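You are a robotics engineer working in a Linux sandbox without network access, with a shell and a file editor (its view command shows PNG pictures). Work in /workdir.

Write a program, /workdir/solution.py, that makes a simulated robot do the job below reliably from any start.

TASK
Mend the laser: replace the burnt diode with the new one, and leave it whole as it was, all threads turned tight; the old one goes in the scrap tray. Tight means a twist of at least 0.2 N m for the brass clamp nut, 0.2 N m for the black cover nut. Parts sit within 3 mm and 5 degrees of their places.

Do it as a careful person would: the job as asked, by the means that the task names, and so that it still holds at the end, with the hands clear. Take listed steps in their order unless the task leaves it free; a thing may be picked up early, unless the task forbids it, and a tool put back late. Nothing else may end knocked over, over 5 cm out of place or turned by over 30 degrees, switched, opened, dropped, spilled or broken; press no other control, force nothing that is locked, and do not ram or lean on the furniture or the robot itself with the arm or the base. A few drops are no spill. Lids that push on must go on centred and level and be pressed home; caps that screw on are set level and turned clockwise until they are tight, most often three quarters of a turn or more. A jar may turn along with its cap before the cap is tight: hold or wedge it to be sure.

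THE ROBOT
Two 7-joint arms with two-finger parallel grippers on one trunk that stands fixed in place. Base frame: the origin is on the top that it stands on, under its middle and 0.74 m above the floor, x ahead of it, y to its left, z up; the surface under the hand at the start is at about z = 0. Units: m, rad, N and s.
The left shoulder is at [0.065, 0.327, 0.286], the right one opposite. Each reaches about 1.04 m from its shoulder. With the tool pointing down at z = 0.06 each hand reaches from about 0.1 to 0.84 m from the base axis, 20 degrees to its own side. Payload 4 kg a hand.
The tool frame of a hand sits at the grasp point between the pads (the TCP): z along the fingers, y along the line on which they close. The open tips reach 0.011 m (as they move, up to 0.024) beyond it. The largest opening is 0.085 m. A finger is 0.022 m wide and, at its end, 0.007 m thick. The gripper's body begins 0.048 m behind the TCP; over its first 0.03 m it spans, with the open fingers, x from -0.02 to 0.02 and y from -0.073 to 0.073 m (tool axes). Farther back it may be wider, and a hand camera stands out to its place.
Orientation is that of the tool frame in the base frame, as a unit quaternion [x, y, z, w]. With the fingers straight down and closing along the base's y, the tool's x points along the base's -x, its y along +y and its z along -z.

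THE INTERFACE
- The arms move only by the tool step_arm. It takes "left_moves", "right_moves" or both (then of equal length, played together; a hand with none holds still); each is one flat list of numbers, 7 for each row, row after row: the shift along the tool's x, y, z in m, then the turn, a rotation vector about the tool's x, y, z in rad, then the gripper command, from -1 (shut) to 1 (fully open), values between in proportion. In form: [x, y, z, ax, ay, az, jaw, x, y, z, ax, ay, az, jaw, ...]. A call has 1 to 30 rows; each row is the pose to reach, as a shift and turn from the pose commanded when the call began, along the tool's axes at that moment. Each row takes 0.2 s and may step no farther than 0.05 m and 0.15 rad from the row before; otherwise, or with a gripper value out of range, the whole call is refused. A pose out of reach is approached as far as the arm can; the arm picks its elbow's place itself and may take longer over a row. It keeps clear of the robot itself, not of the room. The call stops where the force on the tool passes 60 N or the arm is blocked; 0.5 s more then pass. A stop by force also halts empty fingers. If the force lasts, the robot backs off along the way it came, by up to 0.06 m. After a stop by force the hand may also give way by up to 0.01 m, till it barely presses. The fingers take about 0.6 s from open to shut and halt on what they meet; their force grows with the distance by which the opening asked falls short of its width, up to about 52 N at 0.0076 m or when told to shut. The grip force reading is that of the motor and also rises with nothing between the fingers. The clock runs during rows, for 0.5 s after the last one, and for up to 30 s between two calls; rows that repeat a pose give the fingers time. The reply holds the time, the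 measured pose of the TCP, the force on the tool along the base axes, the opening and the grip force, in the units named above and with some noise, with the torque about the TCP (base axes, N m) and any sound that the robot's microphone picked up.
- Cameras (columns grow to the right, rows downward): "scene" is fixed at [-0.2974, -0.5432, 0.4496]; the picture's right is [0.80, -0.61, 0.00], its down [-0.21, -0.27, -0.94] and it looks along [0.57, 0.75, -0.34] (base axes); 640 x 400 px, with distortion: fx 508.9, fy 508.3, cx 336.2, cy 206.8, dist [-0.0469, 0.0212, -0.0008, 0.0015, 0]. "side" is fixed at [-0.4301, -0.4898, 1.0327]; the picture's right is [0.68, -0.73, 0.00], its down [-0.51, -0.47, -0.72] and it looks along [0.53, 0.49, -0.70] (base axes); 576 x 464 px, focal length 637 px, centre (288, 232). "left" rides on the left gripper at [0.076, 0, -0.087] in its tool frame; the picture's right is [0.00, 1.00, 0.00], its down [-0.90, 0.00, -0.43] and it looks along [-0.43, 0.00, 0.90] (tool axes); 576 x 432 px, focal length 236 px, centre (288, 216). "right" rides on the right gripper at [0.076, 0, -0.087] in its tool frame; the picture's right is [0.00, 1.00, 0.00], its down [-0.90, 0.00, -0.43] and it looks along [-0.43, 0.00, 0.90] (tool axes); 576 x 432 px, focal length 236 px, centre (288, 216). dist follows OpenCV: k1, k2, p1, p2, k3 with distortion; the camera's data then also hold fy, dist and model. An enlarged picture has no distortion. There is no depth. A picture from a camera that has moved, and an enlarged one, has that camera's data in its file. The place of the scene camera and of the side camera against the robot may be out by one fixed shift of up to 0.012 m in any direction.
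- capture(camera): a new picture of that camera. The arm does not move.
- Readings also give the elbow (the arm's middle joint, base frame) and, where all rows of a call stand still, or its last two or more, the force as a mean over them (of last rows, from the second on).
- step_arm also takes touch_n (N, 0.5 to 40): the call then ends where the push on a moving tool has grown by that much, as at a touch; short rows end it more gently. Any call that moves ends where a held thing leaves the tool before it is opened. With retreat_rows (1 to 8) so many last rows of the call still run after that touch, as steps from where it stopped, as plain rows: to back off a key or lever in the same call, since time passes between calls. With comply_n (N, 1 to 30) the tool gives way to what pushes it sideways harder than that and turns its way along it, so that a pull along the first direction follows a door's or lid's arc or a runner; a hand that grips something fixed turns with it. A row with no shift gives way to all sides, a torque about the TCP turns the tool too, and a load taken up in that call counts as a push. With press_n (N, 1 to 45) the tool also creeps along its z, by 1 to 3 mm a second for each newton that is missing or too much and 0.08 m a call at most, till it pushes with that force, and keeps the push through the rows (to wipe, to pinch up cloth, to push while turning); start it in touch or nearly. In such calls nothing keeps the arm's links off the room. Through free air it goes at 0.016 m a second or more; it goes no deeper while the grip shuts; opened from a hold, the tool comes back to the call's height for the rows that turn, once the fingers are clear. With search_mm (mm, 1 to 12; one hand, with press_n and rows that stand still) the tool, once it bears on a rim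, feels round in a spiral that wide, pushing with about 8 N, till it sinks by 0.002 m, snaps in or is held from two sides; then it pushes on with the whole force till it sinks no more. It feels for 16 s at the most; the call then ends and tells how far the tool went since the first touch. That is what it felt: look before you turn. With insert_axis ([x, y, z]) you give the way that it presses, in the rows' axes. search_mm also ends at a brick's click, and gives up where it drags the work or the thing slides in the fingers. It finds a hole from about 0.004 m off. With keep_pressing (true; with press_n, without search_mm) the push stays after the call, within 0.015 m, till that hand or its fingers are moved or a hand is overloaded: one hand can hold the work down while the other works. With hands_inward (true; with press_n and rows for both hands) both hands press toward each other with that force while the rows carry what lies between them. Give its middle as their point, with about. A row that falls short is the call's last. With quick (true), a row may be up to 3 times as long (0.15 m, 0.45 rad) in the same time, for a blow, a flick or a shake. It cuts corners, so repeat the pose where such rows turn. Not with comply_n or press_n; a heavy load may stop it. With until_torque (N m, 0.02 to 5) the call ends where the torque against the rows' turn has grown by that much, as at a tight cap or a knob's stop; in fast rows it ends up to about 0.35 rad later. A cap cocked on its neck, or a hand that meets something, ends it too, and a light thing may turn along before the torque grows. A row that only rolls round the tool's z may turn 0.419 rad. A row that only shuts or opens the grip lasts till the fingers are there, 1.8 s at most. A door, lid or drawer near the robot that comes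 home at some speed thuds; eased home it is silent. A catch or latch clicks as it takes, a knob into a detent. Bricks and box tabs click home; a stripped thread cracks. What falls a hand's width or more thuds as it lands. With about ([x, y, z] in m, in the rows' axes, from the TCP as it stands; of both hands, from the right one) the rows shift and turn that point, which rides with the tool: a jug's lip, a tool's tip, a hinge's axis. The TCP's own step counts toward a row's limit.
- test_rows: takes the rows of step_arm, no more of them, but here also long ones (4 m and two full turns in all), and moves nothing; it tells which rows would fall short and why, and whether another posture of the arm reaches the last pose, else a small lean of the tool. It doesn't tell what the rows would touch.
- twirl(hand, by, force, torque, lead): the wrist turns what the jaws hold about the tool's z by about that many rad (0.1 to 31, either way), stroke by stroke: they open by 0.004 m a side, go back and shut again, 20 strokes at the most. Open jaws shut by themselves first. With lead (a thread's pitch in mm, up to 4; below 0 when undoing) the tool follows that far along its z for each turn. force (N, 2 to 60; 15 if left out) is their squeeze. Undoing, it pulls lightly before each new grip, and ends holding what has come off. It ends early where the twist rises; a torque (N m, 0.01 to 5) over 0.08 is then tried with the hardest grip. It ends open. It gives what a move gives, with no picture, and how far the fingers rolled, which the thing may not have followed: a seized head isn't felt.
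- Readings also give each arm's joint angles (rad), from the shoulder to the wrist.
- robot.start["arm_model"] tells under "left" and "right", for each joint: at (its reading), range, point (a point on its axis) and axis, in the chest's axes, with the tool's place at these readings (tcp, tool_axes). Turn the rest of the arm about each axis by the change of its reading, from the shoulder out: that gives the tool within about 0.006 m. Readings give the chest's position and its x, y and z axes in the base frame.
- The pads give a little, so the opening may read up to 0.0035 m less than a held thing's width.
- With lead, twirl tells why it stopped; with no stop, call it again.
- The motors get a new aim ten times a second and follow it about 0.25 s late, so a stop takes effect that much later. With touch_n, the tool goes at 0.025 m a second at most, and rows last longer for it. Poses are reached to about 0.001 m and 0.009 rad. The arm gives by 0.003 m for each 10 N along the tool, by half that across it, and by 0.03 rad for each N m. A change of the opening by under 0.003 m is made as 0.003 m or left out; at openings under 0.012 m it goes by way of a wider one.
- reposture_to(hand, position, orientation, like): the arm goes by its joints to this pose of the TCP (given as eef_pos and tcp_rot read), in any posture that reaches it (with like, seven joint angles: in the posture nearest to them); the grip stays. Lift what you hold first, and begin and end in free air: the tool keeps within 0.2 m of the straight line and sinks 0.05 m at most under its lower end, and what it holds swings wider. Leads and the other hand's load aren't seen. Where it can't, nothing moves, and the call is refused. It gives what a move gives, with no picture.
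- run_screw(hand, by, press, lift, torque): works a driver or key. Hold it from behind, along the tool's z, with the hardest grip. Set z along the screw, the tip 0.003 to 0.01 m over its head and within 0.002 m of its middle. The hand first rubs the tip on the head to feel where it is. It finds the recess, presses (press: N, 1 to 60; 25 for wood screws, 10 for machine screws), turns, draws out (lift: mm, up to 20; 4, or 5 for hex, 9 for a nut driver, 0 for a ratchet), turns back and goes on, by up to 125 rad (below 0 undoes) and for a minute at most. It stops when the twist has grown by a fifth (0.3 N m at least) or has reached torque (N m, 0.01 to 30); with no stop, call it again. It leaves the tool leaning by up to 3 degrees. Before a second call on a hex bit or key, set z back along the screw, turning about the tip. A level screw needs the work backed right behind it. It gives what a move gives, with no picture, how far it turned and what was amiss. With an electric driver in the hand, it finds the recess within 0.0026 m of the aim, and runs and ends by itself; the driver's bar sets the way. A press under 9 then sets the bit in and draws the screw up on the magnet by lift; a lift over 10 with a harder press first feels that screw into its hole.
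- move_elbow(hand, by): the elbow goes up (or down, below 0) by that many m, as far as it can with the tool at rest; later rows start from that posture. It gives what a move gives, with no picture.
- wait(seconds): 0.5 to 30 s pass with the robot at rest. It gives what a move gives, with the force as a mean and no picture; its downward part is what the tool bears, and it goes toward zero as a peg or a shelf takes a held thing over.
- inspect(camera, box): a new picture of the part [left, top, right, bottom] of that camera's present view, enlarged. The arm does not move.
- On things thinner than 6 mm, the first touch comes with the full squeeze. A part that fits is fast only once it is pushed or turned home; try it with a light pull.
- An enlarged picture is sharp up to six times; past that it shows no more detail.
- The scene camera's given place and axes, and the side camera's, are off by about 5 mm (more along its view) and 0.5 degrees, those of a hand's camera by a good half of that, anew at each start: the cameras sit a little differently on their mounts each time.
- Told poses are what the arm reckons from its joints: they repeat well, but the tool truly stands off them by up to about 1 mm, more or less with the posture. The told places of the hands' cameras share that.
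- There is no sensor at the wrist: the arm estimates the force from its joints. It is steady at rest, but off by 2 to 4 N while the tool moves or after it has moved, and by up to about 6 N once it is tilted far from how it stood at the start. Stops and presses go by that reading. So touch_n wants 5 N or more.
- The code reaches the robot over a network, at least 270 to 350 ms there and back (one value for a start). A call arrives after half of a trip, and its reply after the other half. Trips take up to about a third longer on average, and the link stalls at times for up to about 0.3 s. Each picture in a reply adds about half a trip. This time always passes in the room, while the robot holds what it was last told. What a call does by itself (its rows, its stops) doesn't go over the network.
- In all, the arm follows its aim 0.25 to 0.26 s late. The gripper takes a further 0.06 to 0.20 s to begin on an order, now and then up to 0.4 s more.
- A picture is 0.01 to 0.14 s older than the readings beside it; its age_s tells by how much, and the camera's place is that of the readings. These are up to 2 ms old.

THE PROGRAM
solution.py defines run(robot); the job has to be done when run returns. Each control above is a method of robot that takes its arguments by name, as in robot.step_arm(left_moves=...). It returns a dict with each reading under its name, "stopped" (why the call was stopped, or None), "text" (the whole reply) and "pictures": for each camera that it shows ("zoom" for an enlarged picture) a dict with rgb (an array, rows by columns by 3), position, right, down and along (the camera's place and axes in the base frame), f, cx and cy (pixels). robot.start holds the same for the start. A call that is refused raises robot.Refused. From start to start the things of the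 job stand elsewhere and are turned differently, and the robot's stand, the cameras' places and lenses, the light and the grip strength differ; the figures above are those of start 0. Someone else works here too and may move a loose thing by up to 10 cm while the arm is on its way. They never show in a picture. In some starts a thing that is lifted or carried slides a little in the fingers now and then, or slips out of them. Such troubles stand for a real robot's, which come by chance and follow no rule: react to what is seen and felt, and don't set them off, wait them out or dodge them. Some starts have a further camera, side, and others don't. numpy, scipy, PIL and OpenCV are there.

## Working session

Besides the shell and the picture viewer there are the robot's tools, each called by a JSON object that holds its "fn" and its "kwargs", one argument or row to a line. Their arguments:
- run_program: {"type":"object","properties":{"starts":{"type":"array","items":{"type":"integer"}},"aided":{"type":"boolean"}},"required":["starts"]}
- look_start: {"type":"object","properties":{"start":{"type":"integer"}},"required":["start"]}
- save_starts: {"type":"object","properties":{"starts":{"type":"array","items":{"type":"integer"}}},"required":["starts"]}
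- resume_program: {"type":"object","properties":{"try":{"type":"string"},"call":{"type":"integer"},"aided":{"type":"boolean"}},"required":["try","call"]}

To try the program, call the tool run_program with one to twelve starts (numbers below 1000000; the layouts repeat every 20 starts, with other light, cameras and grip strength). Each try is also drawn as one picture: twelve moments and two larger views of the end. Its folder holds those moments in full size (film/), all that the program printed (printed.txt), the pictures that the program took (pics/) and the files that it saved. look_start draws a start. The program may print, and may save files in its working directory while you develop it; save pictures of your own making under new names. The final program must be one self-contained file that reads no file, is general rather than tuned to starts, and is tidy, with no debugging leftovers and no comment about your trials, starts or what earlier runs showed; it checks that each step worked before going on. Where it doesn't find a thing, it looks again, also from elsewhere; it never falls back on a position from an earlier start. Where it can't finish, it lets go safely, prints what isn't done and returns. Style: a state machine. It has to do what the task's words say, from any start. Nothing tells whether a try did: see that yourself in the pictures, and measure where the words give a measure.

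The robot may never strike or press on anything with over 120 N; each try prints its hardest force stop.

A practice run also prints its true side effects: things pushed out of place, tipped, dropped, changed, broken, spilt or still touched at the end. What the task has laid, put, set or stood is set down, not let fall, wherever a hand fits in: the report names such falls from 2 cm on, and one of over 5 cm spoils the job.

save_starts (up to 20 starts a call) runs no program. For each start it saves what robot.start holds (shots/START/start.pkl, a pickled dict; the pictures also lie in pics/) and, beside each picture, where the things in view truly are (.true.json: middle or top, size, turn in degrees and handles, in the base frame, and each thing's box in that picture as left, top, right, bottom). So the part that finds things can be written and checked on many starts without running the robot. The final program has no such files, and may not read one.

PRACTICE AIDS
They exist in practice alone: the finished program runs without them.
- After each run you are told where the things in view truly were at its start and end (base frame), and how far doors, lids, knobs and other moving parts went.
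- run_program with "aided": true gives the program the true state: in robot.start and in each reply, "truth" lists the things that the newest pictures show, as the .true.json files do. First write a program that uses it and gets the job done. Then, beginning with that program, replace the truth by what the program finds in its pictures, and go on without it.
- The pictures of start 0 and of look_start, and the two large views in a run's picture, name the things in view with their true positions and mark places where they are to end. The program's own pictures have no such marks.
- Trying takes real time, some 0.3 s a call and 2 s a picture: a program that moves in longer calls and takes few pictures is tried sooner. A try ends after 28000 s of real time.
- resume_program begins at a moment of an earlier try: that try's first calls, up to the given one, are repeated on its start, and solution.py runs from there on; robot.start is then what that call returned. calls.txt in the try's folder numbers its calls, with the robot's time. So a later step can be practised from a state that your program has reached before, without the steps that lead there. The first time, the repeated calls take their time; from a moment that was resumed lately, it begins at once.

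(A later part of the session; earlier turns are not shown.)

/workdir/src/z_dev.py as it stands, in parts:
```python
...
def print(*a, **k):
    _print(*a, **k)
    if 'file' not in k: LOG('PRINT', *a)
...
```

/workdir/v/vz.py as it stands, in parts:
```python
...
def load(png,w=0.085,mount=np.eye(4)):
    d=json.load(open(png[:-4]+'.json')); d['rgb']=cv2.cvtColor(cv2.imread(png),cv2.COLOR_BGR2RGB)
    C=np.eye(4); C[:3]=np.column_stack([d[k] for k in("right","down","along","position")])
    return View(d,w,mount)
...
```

```bash
cd /workdir; sed -n 1,290p src/f_job.py
```

```text
# --------------------------------------------------------------------- job

State = Enum("State", "CLEAR CALIBRATE SURVEY NEXT FIND GRASP LOOSEN LIFT PARK SCRAP FIT TIGHTEN CHECK DONE")
Goal = Enum("Goal", {"OFF": "take off", "SCRAP": "scrap", "ON": "put on"})

STEPS = ([(Goal.OFF, key) for key in ("near_nut", "far_nut", "cover", "shield", "brass_nut", "bar")]
         + [(Goal.SCRAP, "burnt")]
         + [(Goal.ON, key) for key in ("diode", "bar", "brass_nut", "shield", "cover", "far_nut", "near_nut")])
NEED_ROOM = [(Goal.OFF, "cover"), (Goal.OFF, "shield"), (Goal.ON, "diode"), (Goal.OFF, "bar"), (Goal.OFF, "brass_nut")]
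LOOKOUTS = [downward(x, y, 0.36, yaw * DEG) for x, y, yaw in (
    (0.22, 0.1, -10), (0.44, -0.27, -30), (0.27, -0.1, -170), (0.34, 0.12, -170), (0.2, 0.14, -90),
    (0.33, 0.2, -20), (0.5, -0.2, -170), (0.4, -0.42, -100))]
CLEARANCE = 0.135               # what is carried passes over the laser at this height
LEAD = 0.001 / (2 * np.pi)      # rise of a nut for each rad
THREAD = 38.0                   # turn of a nut from its seat to the end of its thread
TIGHT = 0.32                    # N m
TRIES = 6                       # for each step


class Job:
    def __init__(self, robot):
        self.robot = robot
        self.arm = Arm(robot, "right")
        self.bench = Bench()
        self.parts = make_parts()
        self.laser = None
        self.todo = list(STEPS)
        self.goal = self.part = None
        self.held = None        # pose of the part in the tool frame, while it is in the hand
        self.view = None        # the picture in which the part was last found
        self.troubles = 0

    # ---- getting about

    def route(self, target):
        """Poses that lead to above a target, clear of the laser, the mast and the leaflet."""
        below = 0.025 if self.held is None else max(self.held[2, 3] + self.part.rest, 0.025)
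        height = CLEARANCE + below
        start = at_height(self.arm.aim, max(self.arm.aim[2, 3], height))
        end = at_height(target, max(target[2, 3], height))
        (x0, y0, z0), (x1, y1, z1) = start[:3, 3], end[:3, 3]
        way = [start]
        if abs(y1 - y0) > 0.15 or gap(start, end)[1] > 0.5 and min(x0, x1) < 0.14:
            lane = max(min(x0, x1), 0.29 if min(y0, y1) < -0.15 else 0.22)
            if not 0.14 < x0 < lane + 0.05:
                way.append(shifted(start, x=lane - x0))
            if not 0.14 < x1 < lane + 0.05:
                way.append(shifted(end, x=lane - x1, z=max(z0 - z1, 0) * (z0 > 0.3)))
        return way + [end]

    def travel(self, target):
        self.arm.must_go(*self.route(target))
        self.check_grip()

    def holds(self):
        return self.held is not None and abs(self.arm.opening - self.part.width) < 0.003

    def check_grip(self):
        if self.held is not None and not self.holds():
            raise Trouble(f"the {self.part.name} is not in the fingers")

    # ---- seeing

    def look_at(self, part, frame, margin):
        return self.arm.look(carry(frame, (0, 0, part.face[:, 2].min() * (not part.is_diode))),
                             max(part.size[:2]) + margin)

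    def is_it(self, part, view, frame):
        """Tells apart things of one shape."""
        if part.is_diode:
            return is_burnt(view, frame) == (part is self.parts["burnt"])
        twins = [other for other in self.parts.values()
                 if other is not part and other.name == part.name and other.place is not None]
        return all(gap(other.place, frame)[0] > 0.015 for other in twins)

    def see(self, part, guess, radius, span=np.pi, heights=(None,)):
        """Look for a part near a guess from where the hand is, and note its pose."""
        view = self.look_at(part, guess, radius + 0.008)
        frame = recognise(part, view, guess, radius, span, heights)
        if frame is None or not self.is_it(part, view, frame):
            return False
        if not part.is_nut and part.place is not None:
            turns = round((yaw_of(part.place) - yaw_of(frame)) / part.period)
            frame = frame @ level(0, 0, 0, turns * part.period)
        part.place, self.view = frame, view
        return True

    def scan(self, part, view, heights=(0.0,)):
        """Try the likeliest places for a part in a wide picture."""
        length = max(part.size[:2])
        cell = np.clip(length / 12, 0.0015, 0.003)
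        yaws = headings(part, 2.5 * cell / length)
        radius = min(view.camera[2, 3], 0.33)
        guesses = [guess for height in heights for guess in
                   search(part, view, np.array([*view.camera[:2, 3], height + part.rest]), radius, yaws, cell, 4)]
        if self.laser is not None:
            allowed = self.bench.open_top() | box_mask(self.laser, 0.085, 0.12)
            guesses = [guess for guess in guesses if value_at(allowed, guess[1][:3, 3])]
        guesses = sorted((guess for guess in guesses if guess[0] > 0.5), key=lambda guess: -guess[0])
        return any(self.see(part, guess, 0.012, 0.35) for _, guess in guesses[:4])

    def hunt(self, part, heights=(0.0,)):
        """Look for a part around its last place, then from every lookout."""
        spots = list(LOOKOUTS)
        if part.place is not None:
            spots.sort(key=lambda spot: gap(spot, part.place)[0])
            x, y = part.place[:2, 3]
            spots = [downward(x, y, 0.22 + part.size[2], yaw * DEG) for yaw in (-100, -10, -190)] + spots
        for spot in spots:
            if self.arm.can_go(*self.route(spot)):
                self.travel(spot)
                if self.scan(part, self.arm.look(), heights):
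                    return
        raise Trouble(f"the {part.name} is nowhere to be seen")

    def measure_held(self):
        self.check_grip()
        view = self.look_at(self.part, self.arm.tool @ self.held, 0.008)
        held = pose_in_hand(self.part, view, self.held)
        if held is not None:
            self.held = held
        self.part.place = view.tool @ self.held

    # ---- states

    def clear(self):
        """Put the left arm out of the way."""
        left = Arm(self.robot, "left")
        left.go(at_height(left.aim, 0.4), downward(0.26, 0.62, 0.4))
        for spot, heading in ((downward(0.26, 0.62, 0.4), 1.0), (downward(-0.11, 0.7, 0.38, 60 * DEG), 2.0)):
            left.reposture(spot, [-heading, 0.2, 0.0, 1.4, 0.0, 1.54, 1.0])
        self.arm.must_go(at_height(self.arm.aim, 0.36))
        return State.CALIBRATE

    def calibrate(self):
        """Find the laser, and with it the error in the mounting of the hand camera."""
        cover = self.parts["cover"]
        self.hunt(cover, (cover.seat[2],))
        start = level(*cover.place[:2, 3], cover.seat[2], wrap(yaw_of(cover.place), np.pi))
        views = []
        for x, y, z, yaw in ((0.035, 0.07, 0.23, -10), (0.03, -0.08, 0.21, -10), (0, -0.03, 0.2, -90), (-0.01, 0, 0.21, -170)):
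            spot = downward(start[0, 3] + x, start[1, 3] + y, z, yaw * DEG)
            if self.arm.go(spot) and self.arm.go(spot):
                views.append(self.look_at(cover, start, 0.0))
        if len(views) < 3:
            raise Trouble("the laser cannot be seen from all sides")
        frame, share, mount = align(cover.edges, views, start, (0.01, 0.01, 0, 0, 0, 0.1),
                                    (0.008, 0.005, 0.003, 0.0018, 0.001, 0.0006), [0.004] * 3 + [0.008] * 3)
        if share < 0.55:
            raise Trouble("the pictures of the laser do not agree")
        self.arm.mount = self.arm.mount @ mount
        self.laser = at_height(frame, 0.0)
        for part in self.parts.values():
            if part.seat and part is not self.parts["diode"]:
                part.place = part.home = self.laser @ pose(part.seat)
        return State.SURVEY

    def survey(self):
        """Map the bare bench top, and find the tray and the new diode."""
        wanted = [self.parts["tray"], self.parts["diode"]]
        for spot in LOOKOUTS[:2]:
            self.travel(spot)
            view = self.arm.look()
            self.bench.add(view)
            wanted = [part for part in wanted if not self.scan(part, view)]
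        for part in wanted:
            self.hunt(part)
        return State.NEXT

    def next(self):
        if not self.todo:
            return State.DONE
        self.goal, key = self.todo[0]
        self.part, self.troubles = self.parts[key], 0
        self.parts["diode"].home = self.parts["burnt"].home
        return State.FIND

    def find(self):
        part = self.part
        x, y = part.place[:2, 3]
        yaw = yaw_of(part.place @ part.grip)
        for spot in (downward(x, y, 0, yaw), downward(x, y, 0.2, -100 * DEG), downward(x + 0.06, y + 0.05, 0.25, -170 * DEG)):
            if self.arm.can_go(*self.route(spot)):
                self.travel(at_height(spot, max(spot[2, 3], part.place[2, 3] + part.grip[2, 3] + 0.06)))
                break
        if not self.see(part, part.place, 0.02, 0.6):
            self.hunt(part, (0.0, part.seat[2] - part.rest))
        return State.GRASP

    def grips(self):
        """Ways to take the part, the best first, as tool poses in its frame."""
        part = self.part
        if part.is_nut:
            return [level(0, 0, 0, turn * DEG) @ part.grip for turn in (0, -45, 45, -90, 80, 180)]
        if not part.is_diode:
            return [part.grip, part.grip @ level(0, 0, 0, np.pi)]
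        if gap(part.place, part.home)[0] < 0.012:
            return [part.grip]
        points = np.vstack([clutter_around(part, self.view), self.obstacles()])
        rated = []
        for back, lean, along, up in itertools.product((0, 1), (25, 10, 0, 40, -12), (0, 0.007, -0.007, 0.014, -0.014), (0, 0.002)):
            grip = downward(0, along, up, (180 * back - 90) * DEG, lean * DEG) @ pose((0.0045 * lean / 25, 0, -0.0185 - lean * 1e-4))
            cost = crowding(part.place @ grip, part.opening, points) + 8 * (back or lean != 25 or along != 0 or up != 0)
            rated.append((cost + 600 * abs(along) + 2000 * up + abs(lean - 15) / 20, grip))
        return [grip for _, grip in sorted(rated, key=lambda pair: pair[0])]

    def obstacles(self):
        """Points on the studs and on the tall parts."""
        points = [columns(carry(self.laser, corners((-0.003, 0.003), (-0.071, -0.065, 0.065, 0.071), (0,))), 0.115),
                  columns(carry(self.laser, corners(np.linspace(-0.04, 0.03, 8), np.linspace(-0.05, 0.04, 8), (0,))), 0.06)]
        for key in ("cover", "shield"):
            x, y, z = self.parts[key].size
            points.append(columns(carry(self.parts[key].place, rectangle(2 * x, 2 * y, 0, step=0.01)[:, :3]), z))
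        return np.vstack(points)

    def standing(self):
        """The part's pose, with the height and the tilt that what it lies on allows."""
        part = self.part
        frame = level(*part.place[:3, 3], yaw_of(part.place))
        supports = [0.0, part.seat[2]]
        if part.is_diode:
            pitch = np.arcsin(part.place[2, 1])
            pitch *= abs(pitch) > 0.08
            frame = frame @ pose(turn=(pitch, 0, 0))
            supports[0] = part.rest * np.cos(pitch) + part.size[1] * abs(np.sin(pitch))
        elif tilt_of(part.place) > 0.06:
            return part.place
        height = min(supports, key=lambda z: abs(z - frame[2, 3]))
        if abs(height - frame[2, 3]) > 0.0035:
            return frame
        fitted, share, _ = align(part.edges, [self.view], at_height(frame, height),
                                 (0.003, 0.003, 0, 0, 0, 0.05 * (not part.is_nut)))
        return fitted if share > 0.5 else frame

    def grasp(self):
        part, arm = self.part, self.arm
        before = part.place = self.standing()
        for grip in self.grips():
            target = before @ grip
            if arm.can_go(*self.route(target), target):
                break
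        else:
            raise Trouble(f"the {part.name} is out of reach")
        arm.set_opening(part.opening)
        self.travel(shifted(target, z=0.03))
        arm.must_go(shifted(target, z=0.03), stride=0.02)
        if not self.see(part, before, 0.008, 0.25):
            raise Trouble(f"the {part.name} is no longer there")
        part.place = self.standing()
        if part.is_nut:
            part.place = part.place @ level(0, 0, 0, yaw_of(before) - yaw_of(part.place))
        if gap(before, part.place)[0] > 0.008:
            raise Trouble(f"the {part.name} has moved")
        off = (part.place - part.home)[:2, 3]
        at_home = np.linalg.norm(off) < 0.004
        if at_home and self.goal is not Goal.ON and not self.troubles:
            part.home = level(*part.place[:2, 3], part.seat[2], yaw_of(part.place))
        elif at_home and part.is_nut:
            part.place = shifted(part.place, *-off)
        target = part.place @ grip
        arm.settle(shifted(target, z=0.02), within=0.0007)
        if not arm.go(target, stride=0.003, touch_n=10) and arm.tool[2, 3] > target[2, 3] + 0.005:
            raise Trouble(f"the fingers met something beside the {part.name}")
        arm.settle(at_height(target, arm.aim[2, 3]) if arm.stopped else target, within=0.0006)
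        self.close(inverse(arm.tool) @ part.place)
        return State.LOOSEN if at_home and part.is_nut else State.LIFT

    def close(self, held):
        self.arm.set_opening(0.0)
        self.held = held
        self.held[1, 3] = 0.0
        if self.part.is_nut:
            self.held[:3, :3] = self.part.grip[:3, :3].T
        self.check_grip()

    def release(self):
        self.part.place = self.arm.tool @ self.held
        self.arm.set_opening(self.part.opening)
        self.held = None

    def leave(self):
        """Let go of the part and back off."""
        self.release()
        self.arm.must_go(shifted(self.arm.aim, z=0.035), stride=0.01)

    def regrip_nut(self, axis, angle):
        """Let go of the nut at the height of the pose `axis`, roll by an angle and take it again."""
        arm, held = self.arm, self.held
        arm.play([at_height(arm.aim, axis[2, 3])])
```

```bash
cd /workdir; sed -n 291,530p src/f_job.py; cat src/z_dev.py
```

```text
        self.release()
        arm.roll(angle)
        arm.settle(level(*axis[:3, 3], yaw_of(arm.aim)) @ downward(0, 0, 0), within=0.0006)
        self.close(held)

    def comes_off(self):
        """Pull lightly on the nut; whether it follows."""
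        arm = self.arm
        start, height = arm.aim, arm.tool[2, 3]
        arm.play([at_height(start, height + 0.0035)] * 2)
        self.check_grip()
        return arm.tool[2, 3] > height + 0.0023

    def loosen(self):
        arm = self.arm
        axis = arm.aim
        first, last = arm.roll_range(axis)
        stroke, turned = first, 0.0
        while turned < 1.8 * THREAD:
            turned -= arm.roll(stroke, -stroke * LEAD)
            self.check_grip()
            if self.comes_off():
                return State.LIFT
            self.regrip_nut(shifted(axis, z=min(turned, THREAD) * LEAD), last - first)
            stroke = first - last
        raise Trouble(f"the {self.part.name} does not come off")

    def lift(self):
        arm = self.arm
        rise = self.part.lift + 0.008
        if not arm.go(shifted(arm.aim, z=rise), stride=0.004, touch_n=25):
            self.check_grip()
            raise Trouble(f"the {self.part.name} is stuck")
        self.check_grip()
        return {Goal.OFF: State.PARK, Goal.SCRAP: State.SCRAP, Goal.ON: State.FIT}[self.goal]

    def set_down(self, place):
        """Stand the held part at a pose under the hand. False if something is in the way."""
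        arm = self.arm
        hover = 0.015 + 0.3 * max(self.part.size[:2])
        arm.must_go(shifted(place, z=hover) @ inverse(self.held), stride=0.015)
        self.measure_held()
        target = place @ inverse(self.held)
        arm.must_go(shifted(target, z=hover))
        if not arm.go(shifted(target, z=0.004), stride=0.004, touch_n=10):
            self.check_grip()
        if abs(arm.sink(target, 0.007)) > 0.006:
            return False
        self.check_grip()
        self.leave()
        return True

    def free_place(self):
        """A place on the bench for the held part; if it can be, one that the harder parts will not need."""
        part = self.part
        others = [other for other in self.parts.values() if other is not part and other.place is not None]
        kept = []
        for goal, key in NEED_ROOM:
            later = self.parts[key]
            if later is part:
                break
            if (goal, key) in self.todo:
                grips = [later.grip] + [level(0, 0, 0, np.pi) @ later.grip] * later.is_diode
                place = self.bench.spot(later, grips, others + kept)
                kept += [replace(later, place=place, spare=0.0)] * (place is not None)
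        grips = [part.grip, inverse(self.held)]
        flat = [replace(later, size=(*later.size[:2], 0.0)) for later in kept]
        place = self.bench.spot(part, grips, others + flat)
        return self.bench.spot(part, grips, others) if place is None else place

    def park(self):
        for _ in range(12):
            place = self.free_place()
            if place is None:
                break
            target = place @ inverse(self.held)
            if self.arm.can_go(*self.route(target), target):
                self.travel(target)
                if self.set_down(place):
                    return State.CHECK if self.goal is Goal.OFF else State.FIND
            self.bench.bar(place)
        raise Trouble(f"there is no room for the {self.part.name}")

    def tray_pose(self):
        """A pose for the burnt diode in the tray that the arm can reach."""
        tray = self.parts["tray"].place
        away = tray[:2, 3] - SHOULDER
        heading = np.arctan2(away[1], away[0])
        x, y = tray[:2, 3] + 0.008 * away / np.linalg.norm(away)
        obstacles = self.obstacles()
        for pitch, turn in itertools.product((0, 15, -20), (0, -25, 25, -50, 50, -75, 75, -110, 110, 180)):
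            z = 0.004 + DIODE_RADIUS + 0.025 * np.sin(abs(pitch) * DEG)
            place = level(x, y, z, heading + (90 + turn) * DEG) @ pose(turn=(pitch * DEG, 0, 0))
            target = place @ inverse(self.held)
            if not crowding(target, self.part.opening, obstacles) and self.arm.can_go(*self.route(target), target):
                return place
        raise Trouble("the scrap tray is out of reach")

    def scrap(self):
        tray = self.parts["tray"]
        for _ in range(4):
            before, place = tray.place, self.tray_pose()
            self.travel(place @ inverse(self.held))
            if not self.see(tray, before, 0.02, 0.4):
                self.hunt(tray)
            elif gap(before, tray.place)[0] < 0.008:
                if self.set_down(place):
                    return State.CHECK
        raise Trouble("the burnt diode cannot be laid in the tray")

    def fits_saddles(self):
        """Whether the fingers, as they hold the diode, go between the prongs of its saddles."""
        tool = inverse(self.held)
        lean = np.arctan2(tool[1, 2], -tool[2, 2])
        _, y, z = carry(tool, (-0.011, 0, 0.024))
        return (tool[1, 0] > 0 and 0.25 < lean < 0.55 and z < -0.002
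                and y + z * np.tan(lean) > -0.0098 and y - z / np.tan(lean) < 0.0098)

    def fit(self):
        part, arm = self.part, self.arm
        home = part.home
        if part.is_nut:
            home = level(*home[:2, 3], home[2, 3] + THREAD * LEAD, -10 * DEG)
        if part.is_diode and not self.fits_saddles():
            raise Trouble("the new diode needs another grip")
        self.travel(home @ inverse(self.held))
        self.measure_held()
        arm.must_go(at_height(home @ inverse(self.held), arm.aim[2, 3]))
        hover = 0.009 if part.is_nut else part.lift + 0.004
        if not arm.go(shifted(home, z=hover) @ inverse(self.held), stride=0.005, touch_n=10):
            raise Trouble(f"something is in the way of the {part.name}")
        offsets = [(0, 0), (0.0014, 0), (-0.0014, 0), (0, 0.0014), (0, -0.0014), (0, 0)]
        while offsets:
            x, y = offsets.pop(0)
            self.measure_held()
            if part.is_diode and not self.fits_saddles():
                raise Trouble("the new diode needs another grip")
            target = shifted(home, x, y) @ inverse(self.held)
            arm.settle(shifted(target, z=hover), self.held[:3, 3])
            height = arm.sink(target, 0.004)
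            self.check_grip()
            if height < 0.0022:
                if part.is_nut:
                    return State.TIGHTEN
                self.leave()
                return State.CHECK
            pushed = (arm.tool - target)[:2, 3]
            offsets.sort(key=lambda offset: -pushed @ offset)
            arm.must_go(shifted(target, z=hover), stride=0.005)
        raise Trouble(f"the {part.name} does not go home")

    def turn_tight(self):
        """Turn the nut on in small steps; whether the twist reaches the mark."""
        twists = []
        for _ in range(18):
            self.arm.roll(0.04)
            twists.append(self.arm.twist)
            if len(twists) >= 4 and np.mean(twists[-4:]) > TIGHT:
                return True
        return False

    def tighten(self):
        arm = self.arm
        axis = arm.aim
        first, last = arm.roll_range(axis)
        last -= 0.75
        stroke, turned, engaged = last, 0.0, False
        while turned < 1.8 * THREAD:
            if not engaged:
                arm.play([shifted(arm.aim, z=-0.002)])
            rate = 0.4 if turned + stroke < THREAD - 4 else 0.2
            angle = arm.roll(stroke, -stroke * LEAD, rate, until_torque=0.35)
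            self.check_grip()
            if arm.stopped and self.turn_tight():
                if turned + angle < 0.7 * THREAD:
                    raise Trouble(f"the {self.part.name} binds on its thread")
                self.leave()
                return State.CHECK
            turned += angle
            if not engaged:
                engaged = not self.comes_off()
                if not engaged and turned > 15:
                    raise Trouble(f"the {self.part.name} does not take its thread")
            self.regrip_nut(shifted(axis, z=-min(turned, THREAD) * LEAD * engaged), first - last)
            stroke = last - first
        raise Trouble(f"the {self.part.name} does not come tight")

    def check(self):
        """See that the part is where this step should have left it."""
        part = self.part
        if not self.see(part, part.place, 0.012, 0.3):
            raise Trouble(f"the {part.name} is not where it was put")
        if self.goal is Goal.ON:
            off = inverse(part.home) @ part.place
            if np.linalg.norm(off[:3, 3]) > 0.003 or tilt_of(off) > 5 * DEG:
                raise Trouble(f"the {part.name} does not sit right")
        self.todo.pop(0)
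        return State.NEXT

    # ---- the machine

    def recover(self, state):
        """Where to go on after a trouble. A part that is still held is never let fall."""
        arm, part = self.arm, self.part
        if self.holds():
            if state in (State.FIT, State.SCRAP, State.PARK) and self.troubles < TRIES:
                return State.PARK
            height = (arm.tool @ self.held)[2, 3] - part.rest
            arm.go(shifted(arm.aim, z=-height - 0.003), stride=0.004, touch_n=10)
            self.release()
        elif self.held is not None:
            lost = arm.tool @ self.held
            part.place, self.held = level(*lost[:2, 3], part.place[2, 3], yaw_of(lost)), None
        arm.go(at_height(arm.aim, max(arm.aim[2, 3], CLEARANCE + 0.03)), stride=0.01)
        return State.FIND if part else state

    def run(self):
        state = State.CLEAR
        while state is not State.DONE and self.troubles < TRIES:
            try:
                state = getattr(self, state.name.lower())()
            except (Trouble, self.robot.Refused) as trouble:
                print(f"{state.name.lower()}: {trouble}")
                self.troubles += 1
                state = self.recover(state)
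        self.arm.go(at_height(self.arm.aim, 0.3))
        for goal, key in self.todo:
            print(f"not done: {goal.value} the {self.parts[key].name}")
        if not self.todo:
            print("the laser is mended")


def run(robot):
    Job(robot).run()


# ======== development hooks
import pickle, os, time, sys, traceback
np.set_printoptions(precision=4, suppress=True, linewidth=200)
DEV = dict(n=0, job=None, truth={}, t=0.0, state='', call=0)
def _fmt(T): return f"({T[0,3]*1000:.1f},{T[1,3]*1000:.1f},{T[2,3]*1000:.1f}|y{yaw_of(T)/DEG:.1f} t{tilt_of(T)/DEG:.1f})"
_log = open('log.txt', 'w', buffering=1)
def LOG(*a): print(f"[{DEV['call']} {DEV['t']:.0f}]", *a, file=_log)
_print = print
def print(*a, **k):
    _print(*a, **k)
    if 'file' not in k: LOG('PRINT', *a)
class _Robot:
    def __init__(s, r): s._r = r; s.start = r.start; s.Refused = r.Refused
    def __getattr__(s, name):
        def call(**kw):
            DEV['call'] += 1
            try: o = getattr(s._r, name)(**kw)
            except s.Refused as e:
                LOG('REFUSED', name, e); raise
            DEV['t'] = o.get('time_s', DEV['t']); DEV['o'] = o if 'right_eef_pos' in o else DEV.get('o')
            if name == 'test_rows' and 'short' in o['text']: LOG('    test', o['text'][:170].replace('right hand would fall short: ', ''))
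            if o.get('stopped'): LOG('    stop', o['stopped'][:70], o.get('right_eef_pos'), o.get('right_ft_force'), o.get('right_wrist_torque'))
            if 'sound' in o['text'].lower() or 'microph' in o['text'].lower(): LOG('    SOUND', [l for l in o['text'].split('\n') if 'sound' in l.lower() or 'microph' in l.lower()])
            if 'truth' in o and o.get('pictures'): DEV['truth'] = o['truth']
            return o
        return call
_look = Arm.look
def look(self, point=None, radius=0.0):
    v = _look(self, point, radius); DEV['n'] += 1; v.n = DEV['n']; j = DEV['job']
    os.makedirs('views', exist_ok=True)
    pic = dict(f=v.focal, cx=v.centre[0] + .5, cy=v.centre[1] + .5, right=v.told[:3, 0], down=v.told[:3, 1], along=v.told[:3, 2], position=v.told[:3, 3])
    pickle.dump(dict(pic=pic, jpg=cv2.imencode('.png', v.rgb.astype(np.uint8))[1], opening=v.opening, mount=self.mount, state=DEV['state'], truth=DEV['truth'], laser=j.laser,
                     part=[k for k, p in j.parts.items() if p is j.part], held=j.held, places={k: p.place for k, p in j.parts.items()}), open(f"views/{v.n:03d}.pkl", 'wb'))
    return v
Arm.look = look
_align = align
def align(*a, **k):
    r = _align(*a, **k); DEV.setdefault('shares', []).append(round(r[1], 2)); return r
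def _near(part, T):
    names = {'red cover': 'red laser cover', 'heat shield': 'copper heat shield', 'clamp bar': 'green clamp bar', 'new diode': 'diode'}
    c = [t for t in DEV['truth'] if t['name'] == names.get(part.name, part.name) and 'centre' in t]
    if not c: return ''
    t = min(c, key=lambda t: np.linalg.norm(np.array(t['centre'][:2]) - T[:2, 3])); return f"truth {t['centre']} {t.get('yaw')} {t.get('tilt')}"
_recognise = recognise
def recognise(part, view, guess, *a, **k):
    DEV['shares'] = []; r = _recognise(part, view, guess, *a, **k); j = DEV['job']
    off = ''
    if r is not None and part.home is not None and gap(r, part.home)[0] < 0.02: off = 'off' + _fmt(inverse(part.home) @ r)
    LOG(f"  see#{view.n}", part.name, 'None guess ' + _fmt(guess) if r is None else _fmt(r), off, DEV['shares'], _near(part, guess if r is None else r)); return r
_pih = pose_in_hand
def pose_in_hand(part, view, held):
    DEV['shares'] = []; r = _pih(part, view, held)
    LOG(f"  held#{view.n}", part.name, None if r is None else 'change' + _fmt(inverse(held) @ r) + ' vs nominal' + _fmt(part.grip @ r), DEV['shares'][:8], 'w', view.opening); return r
_sink = Arm.sink
def sink(self, target, *a):
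    r = _sink(self, target, *a); LOG(f"  sink {r*1000:.1f} lateral", (self.tool - target)[:2, 3] * 1000, DEV['o']['right_ft_force']); return r
Arm.sink = sink
_roll = Arm.roll
def roll(self, angle, *a, **k):
    r = _roll(self, angle, *a, **k); o = DEV['o']
    if self.jaw < -0.9: LOG(f"    roll {angle:.2f}->{r:.2f} z {self.tool[2,3]*1000:.1f} aim {self.aim[2,3]*1000:.1f} w {self.opening} tw {self.twist} q7 {self.wrist}", o['right_ft_force'], 'elb', o['right_elbow'][2])
    return r
Arm.roll = roll
_st = Job.standing
def standing(self):
    DEV['shares'] = []; r = _st(self); LOG('  standing', _fmt(r), 'moved', (r - self.part.place)[:3, 3] * 1000, DEV['shares']); return r
Job.standing = standing
_co = Job.comes_off
def comes_off(self):
    z = self.arm.tool[2, 3]; r = _co(self); LOG(f"    pull {(self.arm.tool[2,3]-z)*1000:.1f}", DEV['o']['right_ft_force'][2], r); return r
Job.comes_off = comes_off
def _wrap_state(name):
    f = getattr(Job, name)
    def g(self):
        DEV['state'] = name; LOG(name.upper(), self.part.name if self.part else '', 'at', _fmt(self.arm.tool), 'w', self.arm.opening)
        if name == DEV.get('stop_at'): self.todo = []; return State.DONE
        os.makedirs('states', exist_ok=True); snap = dict(vars(self)); snap.pop('robot'); a = snap.pop('arm'); snap['part'] = [k for k, p in self.parts.items() if p is self.part]
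        snap['parts'] = {k: (p.home, p.place) for k, p in self.parts.items()}; snap['view'] = None; snap['bench'] = vars(self.bench); snap['goal'] = self.goal and self.goal.name; snap['todo'] = len(self.todo)
        pickle.dump((name, snap, a.aim, a.jaw, a.mount), open(f"states/{DEV['call']:04d}{name}.pkl", 'wb'))
        r = f(self)
        if name == 'clear': LOG('  left', DEV['o']['left_joint angles'], DEV['o']['left_elbow'], DEV['o']['left_eef_pos'])
        if name == 'calibrate': LOG('  laser', _fmt(self.laser), 'mount', self.arm.mount[:3, 3] * 1000, turn_of(self.arm.mount) / DEG, DEV['shares'][-1], _near(self.parts['cover'], self.laser))
        return r
    setattr(Job, name, g)
for _s in State:
    if _s is not State.DONE: _wrap_state(_s.name.lower())
def restore(j, path):
    name, snap, j.arm.aim, j.arm.jaw, j.arm.mount = pickle.load(open(path, 'rb'))
    for k, (h, p) in snap.pop('parts').items(): j.parts[k].home, j.parts[k].place = h, p
    vars(j.bench).update(snap.pop('bench')); snap['part'] = j.parts[snap['part'][0]] if snap['part'] else None
    snap['goal'] = snap['goal'] and Goal[snap['goal']]; snap['todo'] = STEPS[len(STEPS) - snap['todo']:]; vars(j).update(snap)
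    Job.clear = lambda self: State[name.upper()]
def run(robot):
    j = DEV['job'] = Job(_Robot(robot))
    if os.path.exists('/workdir/devcfg.py'): exec(open('/workdir/devcfg.py').read(), globals(), dict(j=j))
    try: j.run()
    except Exception:
        print(traceback.format_exc()[-900:])
    print('time', DEV['t'], 'calls', DEV['call'], 'pics', DEV['n'], 'cpu', round(time.process_time()))
```

```bash
cd /workdir; ls runs | tail -20; ls runs/025_start2; cat runs/025_start2/printed.txt; grep -n "PRINT\|test " runs/025_start2/log.txt | cut -c1-220 | head -50
```

```text
020_start9
021_start0
022_start7
023_start0
023_start3
023_start4
023_start8
024_start3
025_start1
025_start10
025_start11
025_start12
025_start13
025_start14
025_start2
025_start3
025_start5
025_start6
025_start7
025_start9
calls.txt
film
film.png
log.txt
pics
printed.txt
solution.py
states
views
fit: the new diode needs another grip
tighten: a pose was out of reach
grasp: the brass clamp nut is out of reach
grasp: the brass clamp nut is out of reach
tighten: a pose was out of reach
grasp: the black cover nut is out of reach
grasp: the black cover nut is out of reach
grasp: the black cover nut is out of reach
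grasp: the black cover nut is out of reach
grasp: the black cover nut is out of reach
not done: put on the black cover nut
not done: put on the black cover nut
time 1811.6 calls 1115 pics 84 cpu 31
47:[125 233]     test row 7, 8, 9, 10, 11, 12, 13, 14 (row 7: the arm would meet the other arm; short by 0.0 m and 0.244 rad; another posture of the arm reaches th
170:[436 774] PRINT fit: the new diode needs another grip
263:[663 1124] PRINT tighten: a pose was out of reach
265:[665 1125]     test row 1 (row 1: joint 7 at its end (1 is at the shoulder); short by 0.043 m and 0.0 rad; another posture of the arm reaches the last pose)
266:[666 1125]     test row 1 (row 1: joint 7 at its end (1 is at the shoulder); short by 0.043 m and 0.0 rad; another posture of the arm reaches the last pose)
267:[667 1125]     test row 1 (row 1: joint 7 at its end (1 is at the shoulder); short by 0.043 m and 0.0 rad; another posture of the arm reaches the last pose)
271:[669 1125]     test row 1 (row 1: joint 7 at its end (1 is at the shoulder); short by 0.043 m and 0.0 rad; another posture of the arm reaches the last pose)
272:[670 1125]     test row 1 (row 1: joint 7 at its end (1 is at the shoulder); short by 0.043 m and 0.0 rad; another posture of the arm reaches the last pose)
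273:[671 1125]     test row 1 (row 1: joint 7 at its end (1 is at the shoulder); short by 0.043 m and 0.0 rad; another posture of the arm reaches the last pose)
274:[672 1125]     test row 1 (row 1: joint 7 at its end (1 is at the shoulder); short by 0.043 m and 0.0 rad; another posture of the arm reaches the last pose)
275:[673 1125]     test row 1 (row 1: joint 7 at its end (1 is at the shoulder); short by 0.043 m and 0.0 rad; another posture of the arm reaches the last pose)
276:[674 1125]     test row 1 (row 1: joint 7 at its end (1 is at the shoulder); short by 0.043 m and 0.0 rad; another posture of the arm reaches the last pose)
277:[674 1125] PRINT grasp: the brass clamp nut is out of reach
279:[676 1130]     test row 1 (row 1: joint 6, 7 at its end (1 is at the shoulder); short by 0.011 m and 0.0 rad; another posture of the arm reaches the last pose)
280:[677 1130]     test row 1 (row 1: joint 6, 7 at its end (1 is at the shoulder); short by 0.011 m and 0.0 rad; another posture of the arm reaches the last pose)
281:[678 1130]     test row 1 (row 1: joint 6, 7 at its end (1 is at the shoulder); short by 0.011 m and 0.0 rad; another posture of the arm reaches the last pose)
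285:[680 1130]     test row 1 (row 1: joint 6, 7 at its end (1 is at the shoulder); short by 0.011 m and 0.0 rad; another posture of the arm reaches the last pose)
286:[681 1130]     test row 1 (row 1: joint 6, 7 at its end (1 is at the shoulder); short by 0.011 m and 0.0 rad; another posture of the arm reaches the last pose)
287:[682 1130]     test row 1 (row 1: joint 6, 7 at its end (1 is at the shoulder); short by 0.011 m and 0.0 rad; another posture of the arm reaches the last pose)
288:[683 1130]     test row 1 (row 1: joint 6, 7 at its end (1 is at the shoulder); short by 0.011 m and 0.0 rad; another posture of the arm reaches the last pose)
289:[684 1130]     test row 1 (row 1: joint 6, 7 at its end (1 is at the shoulder); short by 0.011 m and 0.0 rad; another posture of the arm reaches the last pose)
290:[685 1130]     test row 1 (row 1: joint 6, 7 at its end (1 is at the shoulder); short by 0.011 m and 0.0 rad; another posture of the arm reaches the last pose)
291:[685 1130] PRINT grasp: the brass clamp nut is out of reach
381:[940 1589]     test row 7, 8, 9, 10, 11, 12, 13, 14, 15 (row 7: the arm would meet the other arm; short by 0.0 m and 0.07 rad; another posture of the arm reaches
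418:[1058 1787] PRINT tighten: a pose was out of reach
420:[1060 1788]     test row 1 (row 1: the arm would meet the other arm; short by 0.029 m and 0.0 rad; another posture of the arm reaches the last pose)
421:[1061 1788]     test row 1 (row 1: the arm would meet the other arm; short by 0.029 m and 0.0 rad; another posture of the arm reaches the last pose)
422:[1062 1788]     test row 1, 6 (row 1: the arm would meet the other arm; short by 0.029 m and 0.0 rad; no clear posture reaches the last pose from here; it does wi
426:[1064 1788]     test row 1 (row 1: the arm would meet the other arm; short by 0.029 m and 0.0 rad; another posture of the arm reaches the last pose)
427:[1065 1788]     test row 1 (row 1: the arm would meet the other arm; short by 0.029 m and 0.0 rad; another posture of the arm reaches the last pose)
428:[1066 1788]     test row 1 (row 1: the arm would meet the other arm; short by 0.029 m and 0.0 rad; another posture of the arm reaches the last pose)
429:[1067 1788]     test row 1 (row 1: the arm would meet the other arm; short by 0.029 m and 0.0 rad; another posture of the arm reaches the last pose)
430:[1068 1788]     test row 1 (row 1: the arm would meet the other arm; short by 0.029 m and 0.0 rad; another posture of the arm reaches the last pose)
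431:[1069 1788]     test row 1, 2, 3, 4, 5 (row 1: the arm would meet the other arm; short by 0.029 m and 0.0 rad; another posture of the arm reaches the last pose)
432:[1069 1788] PRINT grasp: the black cover nut is out of reach
434:[1071 1792]     test row 1 (row 1: the arm would meet the other arm; short by 0.029 m and 0.0 rad; another posture of the arm reaches the last pose)
435:[1072 1792]     test row 1 (row 1: the arm would meet the other arm; short by 0.029 m and 0.0 rad; another posture of the arm reaches the last pose)
436:[1073 1792]     test row 1, 6 (row 1: the arm would meet the other arm; short by 0.029 m and 0.0 rad; no clear posture reaches the last pose from here; it does wi
440:[1075 1792]     test row 1 (row 1: the arm would meet the other arm; short by 0.029 m and 0.0 rad; another posture of the arm reaches the last pose)
441:[1076 1792]     test row 1 (row 1: the arm would meet the other arm; short by 0.029 m and 0.0 rad; another posture of the arm reaches the last pose)
442:[1077 1792]     test row 1 (row 1: the arm would meet the other arm; short by 0.029 m and 0.0 rad; another posture of the arm reaches the last pose)
443:[1078 1792]     test row 1 (row 1: the arm would meet the other arm; short by 0.029 m and 0.0 rad; another posture of the arm reaches the last pose)
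444:[1079 1792]     test row 1 (row 1: the arm would meet the other arm; short by 0.029 m and 0.0 rad; another posture of the arm reaches the last pose)
445:[1080 1792]     test row 1, 2, 3, 4, 5 (row 1: the arm would meet the other arm; short by 0.029 m and 0.0 rad; another posture of the arm reaches the last pose)
446:[1080 1792] PRINT grasp: the black cover nut is out of reach
448:[1082 1797]     test row 1 (row 1: the arm would meet the other arm; short by 0.029 m and 0.0 rad; another posture of the arm reaches the last pose)
449:[1083 1797]     test row 1 (row 1: the arm would meet the other arm; short by 0.029 m and 0.0 rad; another posture of the arm reaches the last pose)
450:[1084 1797]     test row 1, 6 (row 1: the arm would meet the other arm; short by 0.029 m and 0.0 rad; no clear posture reaches the last pose from here; it does wi
454:[1086 1797]     test row 1 (row 1: the arm would meet the other arm; short by 0.029 m and 0.0 rad; another posture of the arm reaches the last pose)
455:[1087 1797]     test row 1 (row 1: the arm would meet the other arm; short by 0.029 m and 0.0 rad; another posture of the arm reaches the last pose)
```

```bash
cd /workdir; sed -n '1,8p;240,266p' runs/025_start2/log.txt | cut -c1-200; echo; sed -n '381,382p;405,420p' runs/025_start2/log.txt | cut -c1-260; python3 - <<'E'
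import pickle
s=pickle.load(open('shots/2/start.pkl','rb'))
for k,v in s['arm_model']['right'].items(): print(k,v)
E
```

```text
[0 0] CLEAR  at (375.8,18.9,380.0|y-0.0 t180.0) w 0.0853
[4 10]   left [-1.112, 0.677, 1.785, 1.398, -0.688, 1.84, -1.452] [0.1671, 0.577, 0.61] [-0.1102, 0.7004, 0.3799]
[4 10] CALIBRATE  at (375.5,18.2,359.9|y-0.0 t180.0) w 0.0853
[8 12]   see#2 red cover (210.7,220.6,13.4|y-0.1 t0.1)  [0.93] truth [0.21, 0.22, 0.07] -90.0 0
[20 33]   laser (210.3,220.3,0.0|y-0.0 t0.0) mount [-0.3018  1.6354  0.1502] [ 0.1118  0.0473 -0.0445] 0.93 truth [0.21, 0.22, 0.07] -90.0 0
[20 33] SURVEY  at (200.8,220.6,209.7|y-170.1 t179.9) w 0.0853
[24 40]   see#8 scrap tray (150.3,21.7,-0.4|y50.3 t0.5)  [1.0] truth [0.149, 0.021, 0.013] -130.0 0
[25 40]   see#9 new diode (348.5,18.5,7.7|y-92.1 t0.4)  [0.78] truth [0.347, 0.018, 0.008] 178.0 0
[633 1084]     roll 0.04->0.04 z 87.1 aim 87.3 w 0.0252 tw -0.05 q7 -2.199 [0.7, 1.6, -0.7] elb 0.5489
[634 1085]     roll 0.04->0.04 z 87.1 aim 87.3 w 0.0252 tw 0.11 q7 -2.227 [0.5, 1.5, -0.1] elb 0.5499
[635 1086]     roll 0.04->0.04 z 87.1 aim 87.3 w 0.0252 tw 0.23 q7 -2.26 [0.5, 1.6, -1.0] elb 0.551
[641 1099]     stop stopped in row 2 (right hand): the torque grew by the amount asked; th [0.1999, 0.2366, 0.0878] [0.1, -0.1, -0.4] [-0.07, -0.19, -0.32]
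[641 1099]     roll 4.75->0.04 z 87.8 aim 87.8 w 0.0252 tw -0.32 q7 2.009 [0.1, -0.1, -0.4] elb 0.434
[642 1100]     roll 0.04->0.02 z 87.8 aim 87.8 w 0.0256 tw 0.25 q7 1.99 [0.3, 0.1, -0.7] elb 0.435
[643 1101]     roll 0.04->0.04 z 87.8 aim 87.8 w 0.0256 tw 0.22 q7 1.953 [-0.2, 0.0, -2.3] elb 0.437
[644 1102]     roll 0.04->0.04 z 87.7 aim 87.8 w 0.0256 tw 0.16 q7 1.904 [-0.1, 0.5, -0.1] elb 0.435
[645 1103]     roll 0.04->0.04 z 87.7 aim 87.8 w 0.0256 tw 0.21 q7 1.869 [0.3, 1.5, -0.6] elb 0.4359
[646 1104]     roll 0.04->0.04 z 87.7 aim 87.8 w 0.026 tw 0.22 q7 1.831 [-0.4, -1.0, -1.9] elb 0.437
[647 1105]     roll 0.04->0.04 z 87.7 aim 87.8 w 0.026 tw 0.15 q7 1.796 [-0.9, -0.6, 0.3] elb 0.438
[648 1106]     roll 0.04->0.04 z 87.7 aim 87.8 w 0.026 tw 0.18 q7 1.756 [0.3, 0.3, -1.2] elb 0.4399
[649 1107]     roll 0.04->0.05 z 87.6 aim 87.8 w 0.026 tw 0.08 q7 1.712 [0.3, 0.9, -1.0] elb 0.4409
[650 1108]     roll 0.04->0.04 z 87.6 aim 87.8 w 0.026 tw 0.03 q7 1.677 [1.3, 1.0, -0.8] elb 0.4431
[651 1109]     roll 0.04->0.04 z 87.6 aim 87.8 w 0.0256 tw 0.0 q7 1.639 [-0.8, 0.6, -0.2] elb 0.444
[652 1110]     roll 0.04->0.05 z 87.6 aim 87.8 w 0.0256 tw -0.06 q7 1.599 [0.3, 0.7, -0.9] elb 0.4449
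[653 1111]     roll 0.04->0.04 z 87.6 aim 87.8 w 0.0252 tw -0.04 q7 1.559 [-0.3, 0.6, 0.7] elb 0.4472
[654 1112]     roll 0.04->0.03 z 87.6 aim 87.8 w 0.0252 tw 0.06 q7 1.529 [-0.2, 1.8, -1.1] elb 0.4481
[655 1113]     roll 0.04->0.04 z 87.6 aim 87.8 w 0.0252 tw 0.25 q7 1.484 [-0.5, 0.9, -1.2] elb 0.4461
[656 1114]     roll 0.04->0.04 z 87.6 aim 87.8 w 0.0252 tw 0.29 q7 1.45 [-0.3, 0.0, -1.6] elb 0.447
[657 1115]     roll 0.04->0.04 z 87.6 aim 87.8 w 0.0256 tw 0.36 q7 1.415 [-0.4, -1.8, 0.5] elb 0.4489
[658 1116]     roll 0.04->0.04 z 87.5 aim 87.8 w 0.0256 tw 0.28 q7 1.375 [0.6, -0.5, -2.0] elb 0.4498
[659 1117]     roll 0.04->0.04 z 87.5 aim 87.8 w 0.0256 tw 0.3 q7 1.344 [-0.1, -1.6, -1.1] elb 0.4509
[663 1124] PRINT tighten: a pose was out of reach
[664 1125] FIND brass clamp nut at (201.9,235.7,96.8|y114.6 t179.7) w 0.0356
[665 1125]     test row 1 (row 1: joint 7 at its end (1 is at the shoulder); short by 0.043 m and 0.0 rad; another posture of the arm reaches the last pose)
[666 1125]     test row 1 (row 1: joint 7 at its end (1 is at the shoulder); short by 0.043 m and 0.0 rad; another posture of the arm reaches the last pose)

[940 1589]     test row 7, 8, 9, 10, 11, 12, 13, 14, 15 (row 7: the arm would meet the other arm; short by 0.0 m and 0.07 rad; another posture of the arm reaches
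[943 1593]     roll 1.67->1.67 z 136.6 aim 134.1 w 0.026 tw -0.08 q7 -1.531 [-1.8, -0.8, 5.0] elb 0.536
[1042 1768]     roll 0.04->0.04 z 130.5 aim 130.6 w 0.0256 tw 0.16 q7 -0.407 [-0.7, 1.0, -1.4] elb 0.4899
[1043 1769]     roll 0.04->0.04 z 130.4 aim 130.6 w 0.026 tw 0.17 q7 -0.442 [-1.5, 1.5, -0.5] elb 0.491
[1044 1770]     roll 0.04->0.05 z 130.4 aim 130.6 w 0.026 tw 0.14 q7 -0.485 [0.8, 1.1, -1.1] elb 0.492
[1045 1771]     roll 0.04->0.03 z 130.4 aim 130.6 w 0.026 tw 0.14 q7 -0.518 [-0.5, 1.4, -0.2] elb 0.493
[1046 1772]     roll 0.04->0.05 z 130.3 aim 130.6 w 0.026 tw 0.13 q7 -0.56 [0.2, 0.5, -1.0] elb 0.494
[1047 1773]     roll 0.04->0.04 z 130.3 aim 130.6 w 0.026 tw 0.1 q7 -0.59 [0.1, 1.0, -0.4] elb 0.493
[1048 1774]     roll 0.04->0.04 z 130.2 aim 130.6 w 0.0256 tw 0.01 q7 -0.637 [-0.5, 0.4, -1.1] elb 0.4951
[1049 1775]     roll 0.04->0.04 z 130.3 aim 130.6 w 0.0256 tw 0.0 q7 -0.679 [-1.3, -0.5, -0.9] elb 0.4931
[1050 1776]     roll 0.04->0.04 z 130.3 aim 130.6 w 0.0256 tw -0.02 q7 -0.714 [-0.1, 1.7, -0.8] elb 0.4929
[1051 1777]     roll 0.04->0.04 z 130.3 aim 130.6 w 0.0252 tw 0.08 q7 -0.747 [-1.1, 0.6, -1.1] elb 0.494
[1052 1778]     roll 0.04->0.04 z 130.3 aim 130.6 w 0.0252 tw 0.2 q7 -0.785 [1.0, 0.9, -1.3] elb 0.495
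[1053 1780]     roll 0.04->0.03 z 130.3 aim 130.6 w 0.0252 tw 0.19 q7 -0.819 [-1.2, 1.2, 0.6] elb 0.496
[1054 1780]     roll 0.04->0.04 z 130.3 aim 130.6 w 0.0256 tw 0.33 q7 -0.855 [-0.4, 2.6, -0.7] elb 0.496
[1058 1787] PRINT tighten: a pose was out of reach
[1059 1788] FIND black cover nut at (210.0,288.5,130.6|y-28.7 t179.8) w 0.0351
[1060 1788]     test row 1 (row 1: the arm would meet the other arm; short by 0.029 m and 0.0 rad; another posture of the arm reaches the last pose)
at [0.82729, 0.38066, -0.00768, 1.1486, 0.00297, 1.61164, 2.30715]
range [[-3.05433, 3.05433], [-2.19911, 2.19911], [-3.05433, 3.05433], [0.03491, 2.53073], [-3.05433, 3.05433], [-2.04204, 2.04204], [-3.05433, 3.05433]]
point [[0.06, -0.33, -0.1283], [0.064, -0.3336, 0.0], [0.1216, -0.2804, 0.1954], [0.1697, -0.2186, 0.3907], [0.3049, -0.06, 0.3994], [0.3758, 0.0185, 0.4038], [0.3758, 0.0187, 0.2363]]
axis [[0.0, 0.0, 1.0], [-0.7361, 0.6768, 0.0], [-0.2515, -0.2735, -0.9284], [-0.7409, 0.6716, 0.0029], [-0.6711, -0.7402, -0.0416], [-0.7409, 0.6717, -0.0002], [-0.0006, -0.0004, 1.0]]
slides [False, False, False, False, False, False, False]
tcp [0.3759, 0.0188, 0.0943]
tool_axes [[-1.0, 0.0001, -0.0006], [0.0001, 1.0, 0.0004], [0.0006, 0.0004, -1.0]]
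```

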